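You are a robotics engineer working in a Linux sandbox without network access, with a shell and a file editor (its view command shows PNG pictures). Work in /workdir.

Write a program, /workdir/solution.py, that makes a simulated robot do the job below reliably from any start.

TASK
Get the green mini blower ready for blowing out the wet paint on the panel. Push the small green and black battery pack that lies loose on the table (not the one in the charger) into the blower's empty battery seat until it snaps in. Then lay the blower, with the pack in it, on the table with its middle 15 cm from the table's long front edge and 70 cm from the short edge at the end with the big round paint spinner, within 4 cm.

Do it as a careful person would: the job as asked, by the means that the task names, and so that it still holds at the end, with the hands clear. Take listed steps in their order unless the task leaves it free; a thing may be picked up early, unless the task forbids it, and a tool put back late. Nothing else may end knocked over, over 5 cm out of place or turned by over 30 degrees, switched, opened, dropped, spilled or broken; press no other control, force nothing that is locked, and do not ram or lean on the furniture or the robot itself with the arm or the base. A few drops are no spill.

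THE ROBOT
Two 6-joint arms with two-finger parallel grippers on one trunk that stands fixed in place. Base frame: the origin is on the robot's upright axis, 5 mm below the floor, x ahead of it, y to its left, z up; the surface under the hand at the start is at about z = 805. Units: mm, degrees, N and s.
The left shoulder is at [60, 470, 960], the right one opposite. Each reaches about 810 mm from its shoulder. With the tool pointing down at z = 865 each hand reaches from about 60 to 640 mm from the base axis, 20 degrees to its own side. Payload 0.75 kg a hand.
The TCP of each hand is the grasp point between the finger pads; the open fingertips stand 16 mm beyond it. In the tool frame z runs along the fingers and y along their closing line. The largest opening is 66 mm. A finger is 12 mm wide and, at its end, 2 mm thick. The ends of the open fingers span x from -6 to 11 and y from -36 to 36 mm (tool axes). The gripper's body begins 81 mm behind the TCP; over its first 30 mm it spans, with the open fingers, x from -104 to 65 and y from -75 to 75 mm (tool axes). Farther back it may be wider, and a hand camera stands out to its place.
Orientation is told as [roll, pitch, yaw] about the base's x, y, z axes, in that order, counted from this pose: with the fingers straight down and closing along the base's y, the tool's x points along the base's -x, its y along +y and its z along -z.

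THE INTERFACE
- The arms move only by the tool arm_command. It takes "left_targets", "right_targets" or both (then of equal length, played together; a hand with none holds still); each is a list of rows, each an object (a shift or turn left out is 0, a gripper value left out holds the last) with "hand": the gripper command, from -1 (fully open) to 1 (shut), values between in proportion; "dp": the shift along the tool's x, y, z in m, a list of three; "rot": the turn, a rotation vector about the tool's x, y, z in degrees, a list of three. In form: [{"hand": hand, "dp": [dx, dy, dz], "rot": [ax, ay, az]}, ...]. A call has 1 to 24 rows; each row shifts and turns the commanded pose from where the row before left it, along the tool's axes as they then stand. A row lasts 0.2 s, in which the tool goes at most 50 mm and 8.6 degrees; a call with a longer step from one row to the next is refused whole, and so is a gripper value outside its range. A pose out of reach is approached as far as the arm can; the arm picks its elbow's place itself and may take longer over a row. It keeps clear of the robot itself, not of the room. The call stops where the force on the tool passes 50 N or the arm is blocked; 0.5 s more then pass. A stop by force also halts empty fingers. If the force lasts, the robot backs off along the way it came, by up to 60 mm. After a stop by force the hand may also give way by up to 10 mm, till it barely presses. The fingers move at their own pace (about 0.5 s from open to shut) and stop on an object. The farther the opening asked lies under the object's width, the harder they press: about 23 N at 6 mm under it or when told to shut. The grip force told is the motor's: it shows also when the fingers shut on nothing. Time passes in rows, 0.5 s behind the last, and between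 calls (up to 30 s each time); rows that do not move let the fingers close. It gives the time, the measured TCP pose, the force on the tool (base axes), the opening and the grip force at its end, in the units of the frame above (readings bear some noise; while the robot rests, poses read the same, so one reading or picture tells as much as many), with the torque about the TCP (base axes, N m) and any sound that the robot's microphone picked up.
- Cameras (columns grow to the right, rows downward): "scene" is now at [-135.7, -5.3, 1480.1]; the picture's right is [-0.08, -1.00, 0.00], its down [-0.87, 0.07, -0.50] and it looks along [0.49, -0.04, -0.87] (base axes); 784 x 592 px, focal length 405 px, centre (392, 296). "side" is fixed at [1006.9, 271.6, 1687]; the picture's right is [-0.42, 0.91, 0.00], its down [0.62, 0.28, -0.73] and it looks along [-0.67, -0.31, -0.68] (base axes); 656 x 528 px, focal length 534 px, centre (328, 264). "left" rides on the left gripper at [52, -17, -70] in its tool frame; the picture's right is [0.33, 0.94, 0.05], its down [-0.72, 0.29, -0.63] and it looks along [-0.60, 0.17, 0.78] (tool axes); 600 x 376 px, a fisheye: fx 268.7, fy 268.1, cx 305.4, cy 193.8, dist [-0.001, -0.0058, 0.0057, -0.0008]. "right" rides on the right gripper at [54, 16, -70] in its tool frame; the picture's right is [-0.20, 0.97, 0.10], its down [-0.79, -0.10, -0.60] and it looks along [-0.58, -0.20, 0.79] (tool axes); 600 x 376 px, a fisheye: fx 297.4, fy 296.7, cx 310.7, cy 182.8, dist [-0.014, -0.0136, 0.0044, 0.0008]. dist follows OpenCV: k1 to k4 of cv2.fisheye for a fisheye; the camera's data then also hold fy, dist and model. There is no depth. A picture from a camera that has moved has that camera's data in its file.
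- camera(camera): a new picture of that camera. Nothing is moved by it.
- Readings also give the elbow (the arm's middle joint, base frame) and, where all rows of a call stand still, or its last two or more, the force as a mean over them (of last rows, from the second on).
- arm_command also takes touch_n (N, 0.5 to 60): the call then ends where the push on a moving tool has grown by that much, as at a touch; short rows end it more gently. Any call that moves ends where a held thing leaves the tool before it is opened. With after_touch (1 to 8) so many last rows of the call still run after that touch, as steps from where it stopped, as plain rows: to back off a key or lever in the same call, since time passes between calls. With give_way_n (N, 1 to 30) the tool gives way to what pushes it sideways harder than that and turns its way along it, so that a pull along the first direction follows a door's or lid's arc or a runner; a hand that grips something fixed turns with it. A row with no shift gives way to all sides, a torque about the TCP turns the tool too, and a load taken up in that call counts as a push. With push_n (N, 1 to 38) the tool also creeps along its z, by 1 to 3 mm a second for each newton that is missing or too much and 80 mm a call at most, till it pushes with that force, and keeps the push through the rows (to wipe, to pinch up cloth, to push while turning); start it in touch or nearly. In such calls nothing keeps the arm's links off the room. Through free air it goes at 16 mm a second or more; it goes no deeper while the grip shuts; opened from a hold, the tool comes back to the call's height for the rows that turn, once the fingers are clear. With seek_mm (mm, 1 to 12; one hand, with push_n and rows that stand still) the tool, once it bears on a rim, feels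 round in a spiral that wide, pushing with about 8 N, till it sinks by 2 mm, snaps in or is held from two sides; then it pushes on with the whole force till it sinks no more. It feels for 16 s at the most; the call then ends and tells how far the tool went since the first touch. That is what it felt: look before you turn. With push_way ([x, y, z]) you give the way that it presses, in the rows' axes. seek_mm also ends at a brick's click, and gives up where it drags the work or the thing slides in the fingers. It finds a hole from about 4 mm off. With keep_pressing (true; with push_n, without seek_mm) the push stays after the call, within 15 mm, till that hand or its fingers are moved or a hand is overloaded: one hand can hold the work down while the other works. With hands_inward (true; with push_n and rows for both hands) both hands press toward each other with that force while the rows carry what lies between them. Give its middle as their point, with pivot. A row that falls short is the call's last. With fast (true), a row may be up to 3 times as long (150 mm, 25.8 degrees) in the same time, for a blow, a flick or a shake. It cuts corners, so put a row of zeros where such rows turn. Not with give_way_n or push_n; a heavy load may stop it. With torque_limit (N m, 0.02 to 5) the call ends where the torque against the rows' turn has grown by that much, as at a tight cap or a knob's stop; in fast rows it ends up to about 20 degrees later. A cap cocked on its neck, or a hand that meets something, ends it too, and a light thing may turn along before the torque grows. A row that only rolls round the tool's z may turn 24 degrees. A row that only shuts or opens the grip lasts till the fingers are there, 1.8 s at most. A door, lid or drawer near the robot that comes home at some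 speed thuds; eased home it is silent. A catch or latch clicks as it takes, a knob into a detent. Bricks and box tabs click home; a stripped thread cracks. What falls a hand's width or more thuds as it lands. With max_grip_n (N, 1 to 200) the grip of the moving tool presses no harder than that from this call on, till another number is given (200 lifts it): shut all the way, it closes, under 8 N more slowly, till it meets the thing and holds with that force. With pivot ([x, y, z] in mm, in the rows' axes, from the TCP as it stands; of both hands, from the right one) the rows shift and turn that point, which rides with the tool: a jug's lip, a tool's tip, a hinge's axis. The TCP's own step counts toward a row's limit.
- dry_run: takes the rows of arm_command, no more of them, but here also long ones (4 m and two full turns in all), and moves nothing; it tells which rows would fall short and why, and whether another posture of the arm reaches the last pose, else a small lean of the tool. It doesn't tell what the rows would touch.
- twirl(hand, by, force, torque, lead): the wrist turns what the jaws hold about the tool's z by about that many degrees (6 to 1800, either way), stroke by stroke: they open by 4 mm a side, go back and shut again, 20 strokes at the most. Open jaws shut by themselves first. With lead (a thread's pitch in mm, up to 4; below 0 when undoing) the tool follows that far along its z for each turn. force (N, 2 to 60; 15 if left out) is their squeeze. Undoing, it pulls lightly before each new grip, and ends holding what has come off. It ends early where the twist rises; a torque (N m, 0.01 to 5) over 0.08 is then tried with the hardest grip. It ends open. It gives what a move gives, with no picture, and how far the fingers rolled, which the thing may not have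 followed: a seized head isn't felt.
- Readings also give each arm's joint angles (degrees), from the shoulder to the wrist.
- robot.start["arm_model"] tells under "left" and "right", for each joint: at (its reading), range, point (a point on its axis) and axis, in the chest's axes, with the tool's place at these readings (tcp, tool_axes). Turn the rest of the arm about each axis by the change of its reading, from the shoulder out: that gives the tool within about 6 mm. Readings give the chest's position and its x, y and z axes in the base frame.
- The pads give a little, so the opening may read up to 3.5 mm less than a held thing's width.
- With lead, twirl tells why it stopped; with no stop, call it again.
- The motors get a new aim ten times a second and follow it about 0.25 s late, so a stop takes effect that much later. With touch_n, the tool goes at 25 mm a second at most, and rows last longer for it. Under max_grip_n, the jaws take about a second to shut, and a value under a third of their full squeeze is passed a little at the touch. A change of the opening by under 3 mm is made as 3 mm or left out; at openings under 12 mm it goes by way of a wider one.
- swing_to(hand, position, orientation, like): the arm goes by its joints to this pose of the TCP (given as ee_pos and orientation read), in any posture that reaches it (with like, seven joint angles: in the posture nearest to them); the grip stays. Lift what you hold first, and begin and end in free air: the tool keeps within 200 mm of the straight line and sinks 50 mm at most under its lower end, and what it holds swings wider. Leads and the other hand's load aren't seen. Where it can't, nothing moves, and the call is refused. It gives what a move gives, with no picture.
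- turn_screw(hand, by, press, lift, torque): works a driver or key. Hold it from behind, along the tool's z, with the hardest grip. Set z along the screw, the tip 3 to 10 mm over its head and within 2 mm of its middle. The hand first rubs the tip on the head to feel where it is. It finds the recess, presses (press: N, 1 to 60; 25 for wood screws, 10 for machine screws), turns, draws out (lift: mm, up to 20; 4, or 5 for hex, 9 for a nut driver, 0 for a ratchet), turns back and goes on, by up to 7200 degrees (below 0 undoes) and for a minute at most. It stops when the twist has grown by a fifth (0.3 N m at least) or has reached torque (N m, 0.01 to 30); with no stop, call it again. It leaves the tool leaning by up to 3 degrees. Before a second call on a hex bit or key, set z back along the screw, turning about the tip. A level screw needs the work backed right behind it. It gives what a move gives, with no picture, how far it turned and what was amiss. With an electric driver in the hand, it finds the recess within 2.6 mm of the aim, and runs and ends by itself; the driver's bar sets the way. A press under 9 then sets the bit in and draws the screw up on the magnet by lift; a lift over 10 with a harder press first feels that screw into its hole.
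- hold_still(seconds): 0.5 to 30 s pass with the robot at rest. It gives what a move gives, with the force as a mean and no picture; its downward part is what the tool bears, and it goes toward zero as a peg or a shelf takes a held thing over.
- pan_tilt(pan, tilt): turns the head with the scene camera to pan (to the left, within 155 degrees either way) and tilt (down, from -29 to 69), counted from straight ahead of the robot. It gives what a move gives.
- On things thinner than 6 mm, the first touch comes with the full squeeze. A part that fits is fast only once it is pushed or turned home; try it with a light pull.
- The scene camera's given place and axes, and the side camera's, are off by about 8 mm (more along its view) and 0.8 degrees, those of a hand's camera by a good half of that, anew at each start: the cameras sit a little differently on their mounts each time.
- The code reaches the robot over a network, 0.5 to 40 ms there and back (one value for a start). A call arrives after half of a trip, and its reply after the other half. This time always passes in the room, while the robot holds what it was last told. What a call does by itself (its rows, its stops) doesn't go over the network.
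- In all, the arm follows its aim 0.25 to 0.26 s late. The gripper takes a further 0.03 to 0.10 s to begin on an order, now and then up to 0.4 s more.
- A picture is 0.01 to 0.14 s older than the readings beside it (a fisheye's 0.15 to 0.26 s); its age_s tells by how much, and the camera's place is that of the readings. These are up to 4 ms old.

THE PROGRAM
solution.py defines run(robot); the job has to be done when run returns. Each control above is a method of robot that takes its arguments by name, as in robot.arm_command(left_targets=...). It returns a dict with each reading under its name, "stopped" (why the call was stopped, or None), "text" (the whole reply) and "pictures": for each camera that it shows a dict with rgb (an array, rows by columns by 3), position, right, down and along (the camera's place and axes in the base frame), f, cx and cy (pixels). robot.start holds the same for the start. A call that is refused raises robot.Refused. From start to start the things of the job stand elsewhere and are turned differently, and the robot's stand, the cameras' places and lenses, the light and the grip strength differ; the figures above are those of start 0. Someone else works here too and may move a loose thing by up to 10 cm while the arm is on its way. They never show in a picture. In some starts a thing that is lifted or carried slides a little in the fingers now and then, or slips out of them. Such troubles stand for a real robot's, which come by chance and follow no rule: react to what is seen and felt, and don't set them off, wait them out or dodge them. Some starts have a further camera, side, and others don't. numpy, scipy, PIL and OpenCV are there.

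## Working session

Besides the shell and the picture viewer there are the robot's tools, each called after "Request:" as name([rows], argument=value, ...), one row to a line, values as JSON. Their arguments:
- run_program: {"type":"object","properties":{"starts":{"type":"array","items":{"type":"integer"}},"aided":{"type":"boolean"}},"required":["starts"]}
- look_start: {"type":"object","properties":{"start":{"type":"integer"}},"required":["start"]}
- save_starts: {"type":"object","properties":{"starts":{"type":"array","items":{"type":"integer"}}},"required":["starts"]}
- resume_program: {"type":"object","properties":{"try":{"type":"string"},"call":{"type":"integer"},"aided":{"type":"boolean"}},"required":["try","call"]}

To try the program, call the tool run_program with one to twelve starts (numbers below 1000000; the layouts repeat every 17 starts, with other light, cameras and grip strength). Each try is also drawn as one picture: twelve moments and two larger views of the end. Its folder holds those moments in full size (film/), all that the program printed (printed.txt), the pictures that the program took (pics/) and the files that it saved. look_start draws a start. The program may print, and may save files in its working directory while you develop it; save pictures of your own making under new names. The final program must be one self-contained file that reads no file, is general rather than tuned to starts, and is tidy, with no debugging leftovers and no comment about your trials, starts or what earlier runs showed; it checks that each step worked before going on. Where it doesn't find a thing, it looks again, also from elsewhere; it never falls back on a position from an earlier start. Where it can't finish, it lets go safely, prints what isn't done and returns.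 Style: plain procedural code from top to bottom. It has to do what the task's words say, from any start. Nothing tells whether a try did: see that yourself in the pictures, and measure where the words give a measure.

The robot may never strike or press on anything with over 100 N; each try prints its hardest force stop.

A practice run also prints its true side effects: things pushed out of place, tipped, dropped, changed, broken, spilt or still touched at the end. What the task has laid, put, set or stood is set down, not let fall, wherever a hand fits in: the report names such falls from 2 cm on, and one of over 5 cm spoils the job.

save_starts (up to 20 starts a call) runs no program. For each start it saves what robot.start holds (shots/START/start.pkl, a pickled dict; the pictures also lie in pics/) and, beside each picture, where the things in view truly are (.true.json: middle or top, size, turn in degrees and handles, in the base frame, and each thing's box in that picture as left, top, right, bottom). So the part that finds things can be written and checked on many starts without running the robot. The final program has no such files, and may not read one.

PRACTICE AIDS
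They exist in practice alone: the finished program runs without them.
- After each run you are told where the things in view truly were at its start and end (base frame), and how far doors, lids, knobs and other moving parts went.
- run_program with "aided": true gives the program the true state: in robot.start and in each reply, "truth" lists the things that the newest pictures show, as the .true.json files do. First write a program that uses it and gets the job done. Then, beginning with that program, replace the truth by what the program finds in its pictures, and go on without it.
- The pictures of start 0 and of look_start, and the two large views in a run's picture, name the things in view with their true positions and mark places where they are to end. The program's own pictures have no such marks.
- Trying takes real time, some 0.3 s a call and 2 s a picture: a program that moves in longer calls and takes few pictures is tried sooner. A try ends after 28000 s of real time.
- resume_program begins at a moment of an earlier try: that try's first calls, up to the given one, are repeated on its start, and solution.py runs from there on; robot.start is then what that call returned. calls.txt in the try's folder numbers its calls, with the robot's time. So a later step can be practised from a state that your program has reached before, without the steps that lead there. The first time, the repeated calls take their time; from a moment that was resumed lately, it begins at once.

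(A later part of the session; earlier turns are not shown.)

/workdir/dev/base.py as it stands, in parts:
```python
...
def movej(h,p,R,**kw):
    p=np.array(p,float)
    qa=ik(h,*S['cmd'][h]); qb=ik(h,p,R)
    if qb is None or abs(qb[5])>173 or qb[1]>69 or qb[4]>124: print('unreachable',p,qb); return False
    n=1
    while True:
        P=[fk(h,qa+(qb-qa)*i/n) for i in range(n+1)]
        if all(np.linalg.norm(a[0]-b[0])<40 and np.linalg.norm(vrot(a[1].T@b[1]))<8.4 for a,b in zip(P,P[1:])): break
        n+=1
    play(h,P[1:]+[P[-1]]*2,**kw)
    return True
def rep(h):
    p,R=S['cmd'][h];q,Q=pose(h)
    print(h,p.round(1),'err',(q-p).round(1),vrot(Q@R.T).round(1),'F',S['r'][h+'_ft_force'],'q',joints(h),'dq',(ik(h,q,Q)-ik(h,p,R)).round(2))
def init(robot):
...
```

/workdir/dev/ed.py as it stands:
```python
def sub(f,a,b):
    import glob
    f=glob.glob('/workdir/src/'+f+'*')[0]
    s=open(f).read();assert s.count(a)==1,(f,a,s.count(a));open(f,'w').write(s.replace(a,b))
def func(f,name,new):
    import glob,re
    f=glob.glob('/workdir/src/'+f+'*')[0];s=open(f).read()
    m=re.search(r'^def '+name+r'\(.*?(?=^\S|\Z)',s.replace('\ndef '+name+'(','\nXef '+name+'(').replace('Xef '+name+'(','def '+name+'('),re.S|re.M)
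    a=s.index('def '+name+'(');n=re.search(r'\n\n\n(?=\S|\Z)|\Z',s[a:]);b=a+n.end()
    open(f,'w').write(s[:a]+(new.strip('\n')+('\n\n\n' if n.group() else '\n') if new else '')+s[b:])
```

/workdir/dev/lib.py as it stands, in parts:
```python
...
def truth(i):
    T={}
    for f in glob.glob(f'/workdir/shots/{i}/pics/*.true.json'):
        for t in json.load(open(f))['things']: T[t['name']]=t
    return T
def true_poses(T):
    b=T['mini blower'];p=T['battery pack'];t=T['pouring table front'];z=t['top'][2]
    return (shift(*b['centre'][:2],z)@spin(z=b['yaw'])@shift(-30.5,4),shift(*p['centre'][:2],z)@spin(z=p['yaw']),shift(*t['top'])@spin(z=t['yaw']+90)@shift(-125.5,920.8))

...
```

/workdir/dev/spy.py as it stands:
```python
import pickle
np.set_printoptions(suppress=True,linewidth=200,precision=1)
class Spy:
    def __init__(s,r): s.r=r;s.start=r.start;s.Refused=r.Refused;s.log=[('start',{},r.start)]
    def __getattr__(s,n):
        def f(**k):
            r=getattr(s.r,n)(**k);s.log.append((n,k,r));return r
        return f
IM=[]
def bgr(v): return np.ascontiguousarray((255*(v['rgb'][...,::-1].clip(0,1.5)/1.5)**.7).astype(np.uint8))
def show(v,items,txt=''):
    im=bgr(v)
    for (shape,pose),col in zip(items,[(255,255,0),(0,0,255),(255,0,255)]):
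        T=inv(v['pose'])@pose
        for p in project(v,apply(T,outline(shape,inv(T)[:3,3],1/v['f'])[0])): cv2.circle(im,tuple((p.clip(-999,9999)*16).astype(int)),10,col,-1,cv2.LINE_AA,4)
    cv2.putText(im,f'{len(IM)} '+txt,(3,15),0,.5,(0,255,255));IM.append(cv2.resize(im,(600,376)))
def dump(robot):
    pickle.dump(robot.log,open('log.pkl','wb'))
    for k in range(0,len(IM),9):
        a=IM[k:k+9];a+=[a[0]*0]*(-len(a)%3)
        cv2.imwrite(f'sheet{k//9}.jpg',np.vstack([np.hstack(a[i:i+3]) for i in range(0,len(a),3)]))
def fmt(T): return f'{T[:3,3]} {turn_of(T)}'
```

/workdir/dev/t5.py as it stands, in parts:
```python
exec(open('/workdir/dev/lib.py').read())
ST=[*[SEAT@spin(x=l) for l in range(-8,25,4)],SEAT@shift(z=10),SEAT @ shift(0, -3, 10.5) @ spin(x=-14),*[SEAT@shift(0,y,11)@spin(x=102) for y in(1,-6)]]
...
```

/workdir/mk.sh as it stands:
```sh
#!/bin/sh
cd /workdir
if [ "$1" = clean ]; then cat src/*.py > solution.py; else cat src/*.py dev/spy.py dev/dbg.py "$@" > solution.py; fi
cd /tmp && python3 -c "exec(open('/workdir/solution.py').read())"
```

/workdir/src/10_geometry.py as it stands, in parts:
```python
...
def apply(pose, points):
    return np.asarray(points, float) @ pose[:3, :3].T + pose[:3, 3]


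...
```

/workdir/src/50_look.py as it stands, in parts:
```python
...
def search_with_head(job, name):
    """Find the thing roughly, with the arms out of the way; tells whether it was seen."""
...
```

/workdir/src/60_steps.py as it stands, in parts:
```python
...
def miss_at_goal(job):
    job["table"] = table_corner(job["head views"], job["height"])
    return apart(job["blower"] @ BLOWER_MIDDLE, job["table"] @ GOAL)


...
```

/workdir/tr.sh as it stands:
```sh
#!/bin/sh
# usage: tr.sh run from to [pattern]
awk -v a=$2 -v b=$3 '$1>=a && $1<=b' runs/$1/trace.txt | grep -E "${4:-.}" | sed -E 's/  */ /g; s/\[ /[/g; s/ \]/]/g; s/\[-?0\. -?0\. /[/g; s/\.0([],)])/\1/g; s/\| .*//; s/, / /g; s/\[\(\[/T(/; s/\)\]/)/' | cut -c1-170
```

```bash
cd /workdir && for s in 206 208; do ./tr.sh 034_start$s 95 300 'TAKE|SETB|HEARD| seat |sink|put_back|straigh|let_go|END' | grep -v "sink False"; echo; done
```

```text
102 !! SETBACK put_pack_in test way back
102 put_back
108 sink True tips-seat [-18.1 -1.6 54.7] z 881.8 F [5.6 9.2 16.5] short 65.9
129 sink True tips-seat [-100. -184.1 22.5] z 849.6 F [0 2.1 22.4] short 34.6
129 let_go
143 seat votes -107/107 None TRUE mid [-92. -189. -8.] tilt 0
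152 seat votes -76/80 None TRUE mid [-92. -189. -8.] tilt 0
152 TAKE pack right width 41 lean 0 roll -0 cost 2.9 [334.5 -261.4 802.3] [-106.6] -> [355.7 -81.5 799.2] [27.1]
193 sink True tips-seat [3.1 2.3 36.8] z 864.1 F [2.2 1.3 13.5] short 10.8
196 HEARD snap
197 let_go
212 seat votes 753/899 [0.] [0.] TRUE mid [1. 1. 0.] tilt 1
212 straighten
212 TAKE blower right width 41 lean -8 roll 0 cost 0.1 [324.6 -4.7 799.6] [28.1] -> [324.6 -4.7 799.6] [28.1]
225 let_go
239 seat votes 785/1031 [0.] [-4. 0. 0.] TRUE mid [-0. 1. 0.] tilt 2
239 TAKE blower left width 35 lean -10 roll 0 cost 2.2 [325. -4.6 799.6] [27.4] -> [323.5 153.6 799.6] [30.6]
267 sink True tips-seat [7.3 41.3 28.9] z 877.5 F [0.4 1.6 12.6] short 24.9
267 let_go
278 seat votes 254/482 [0.] [-4. 0. 0.] TRUE mid [1. 1. 0.] tilt 2
282 END T(346 167 837] 36 0) cpu 33

101 !! SETBACK put_pack_in test way back
101 put_back
108 sink True tips-seat [-17. -4.1 53.9] z 883.5 F [3.7 1.5 20.6] short 62.9
129 sink True tips-seat [-9.7 -97.9 20.3] z 849.9 F [3.5 2.6 26] short 29.6
129 let_go
142 seat votes -119/119 None TRUE mid [-5. -102. -8.] tilt 0
151 seat votes -61/63 None TRUE mid [-5. -102. -8.] tilt 0
151 TAKE pack right width 41 lean -0 roll -0 cost 1.6 [363.3 -296.6 805.8] [-124.3] -> [348.5 -236.8 802.2] [18.8]
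193 sink True tips-seat [5. 3.6 37.9] z 868.4 F [4.3 3.6 21.4] short 10.8
200 HEARD snap
201 let_go
214 seat votes 780/948 [0.] [0.] TRUE mid [-0. 2. 0.] tilt 1
214 straighten
214 TAKE blower right width 41 lean -8 roll 0 cost 0.1 [332.5 -156.6 805.1] [20.2] -> [332.5 -156.6 805.1] [20.2]
227 let_go
240 seat votes 962/1158 [-2. 0. 0.] [-4. 0. 0.] TRUE mid [-1. 2. 0.] tilt 5
240 TAKE blower right width 35 lean -30 roll 0 cost 4.6 [338.3 -156.1 805.1] [15.] -> [344.2 107.6 804.9] [29.4]
265 sink True tips-seat [8.8 43.1 38.2] z 881.3 F [-0.8 -0.6 8.1] short 26.4
265 let_go
280 seat votes 331/477 [0.] [-4. 0. 0.] TRUE mid [0.] tilt 5
284 END T(375 118 837] 27 0) cpu 33
```

```bash
cd /workdir && python3 - <<'E'
exec(open('dev/ed.py').read())
sub('60','''    else:
        return True
    return False
''','''    else:
        return search_with_head(job, "blower") and miss_at_goal(job) < 25
    return False
''')
E
ls shots | wc -l; cat > dev/t10.py <<'E'
exec(open('/workdir/dev/lib.py').read())
import os
rows=[]
for s in sorted(map(int,os.listdir('/workdir/shots'))):
    try: T=truth(s);B,P,C=true_poses(T)
    except Exception as e: print(s,'skip',repr(e));continue
    for n,t in T.items():
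        if 'centre' not in t or n.startswith(('blower','mini','battery pack')): continue
        d,a,h=apply(inv(C),t['centre'])
        if d<360 and -1500<a<-250: rows.append((round(d),round(a),round(h),n,s))
for r in sorted(rows,key=lambda r:max(r[0]-255,r[1]+610))[:25]: print(r)
E
python3 dev/t10.py
```

```text
40
(231, -564, 183, 'bottle cap', 1)
(231, -564, 94, 'washing-up liquid bottle', 1)
(231, -564, 183, 'bottle cap', 18)
(231, -564, 94, 'washing-up liquid bottle', 18)
(231, -564, 183, 'bottle cap', 103)
(231, -564, 94, 'washing-up liquid bottle', 103)
(338, -1407, 50, 'white paint cup', 6)
(340, -1407, 50, 'white paint cup', 114)
(343, -569, 183, 'bottle cap', 9)
(343, -569, 94, 'washing-up liquid bottle', 9)
(343, -569, 183, 'bottle cap', 111)
(343, -569, 94, 'washing-up liquid bottle', 111)
(343, -1404, 50, 'white paint cup', 119)
(344, -1404, 50, 'white paint cup', 0)
(324, -513, 183, 'bottle cap', 107)
(324, -513, 94, 'washing-up liquid bottle', 107)
(325, -512, 183, 'bottle cap', 5)
(325, -512, 94, 'washing-up liquid bottle', 5)
(354, -519, 177, 'bottle cap', 0)
(354, -519, 91, 'pouring medium bottle', 0)
(354, -519, 177, 'bottle cap', 17)
(354, -519, 91, 'pouring medium bottle', 17)
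(354, -519, 177, 'bottle cap', 102)
(354, -519, 91, 'pouring medium bottle', 102)
(354, -519, 177, 'bottle cap', 119)
```

Request:
save_starts(starts=[300,301,302,303,304,305,306,307,308,309,310,311,312,313,314,315,316,317,318,319])

```text
shots/300: start.pkl, pics/000_scene.true.json, pics/000_right.true.json, pics/000_left.true.json, pics/000_side.true.json
shots/301: start.pkl, pics/000_scene.true.json, pics/000_right.true.json, pics/000_left.true.json, pics/000_side.true.json
shots/302: start.pkl, pics/000_scene.true.json, pics/000_right.true.json, pics/000_left.true.json, pics/000_side.true.json
shots/303: start.pkl, pics/000_scene.true.json, pics/000_right.true.json, pics/000_left.true.json, pics/000_side.true.json
shots/304: start.pkl, pics/000_scene.true.json, pics/000_right.true.json, pics/000_left.true.json, pics/000_side.true.json
shots/305: start.pkl, pics/000_scene.true.json, pics/000_right.true.json, pics/000_left.true.json, pics/000_side.true.json
shots/306: start.pkl, pics/000_scene.true.json, pics/000_right.true.json, pics/000_left.true.json, pics/000_side.true.json
shots/307: start.pkl, pics/000_scene.true.json, pics/000_right.true.json, pics/000_left.true.json, pics/000_side.true.json
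shots/308: start.pkl, pics/000_scene.true.json, pics/000_right.true.json, pics/000_left.true.json, pics/000_side.true.json
shots/309: start.pkl, pics/000_scene.true.json, pics/000_right.true.json, pics/000_left.true.json, pics/000_side.true.json
shots/310: start.pkl, pics/000_scene.true.json, pics/000_right.true.json, pics/000_left.true.json, pics/000_side.true.json
shots/311: start.pkl, pics/000_scene.true.json, pics/000_right.true.json, pics/000_left.true.json, pics/000_side.true.json
shots/312: start.pkl, pics/000_scene.true.json, pics/000_right.true.json, pics/000_left.true.json, pics/000_side.true.json
shots/313: start.pkl, pics/000_scene.true.json, pics/000_right.true.json, pics/000_left.true.json, pics/000_side.true.json
shots/314: start.pkl, pics/000_scene.true.json, pics/000_right.true.json, pics/000_left.true.json, pics/000_side.true.json
shots/315: start.pkl, pics/000_scene.true.json, pics/000_right.true.json, pics/000_left.true.json, pics/000_side.true.json
shots/316: start.pkl, pics/000_scene.true.json, pics/000_right.true.json, pics/000_left.true.json, pics/000_side.true.json
shots/317: start.pkl, pics/000_scene.true.json, pics/000_right.true.json, pics/000_left.true.json, pics/000_side.true.json
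shots/318: start.pkl, pics/000_scene.true.json, pics/000_right.true.json, pics/000_left.true.json, pics/000_side.true.json
shots/319: start.pkl, pics/000_scene.true.json, pics/000_right.true.json, pics/000_left.true.json, pics/000_side.true.json
```

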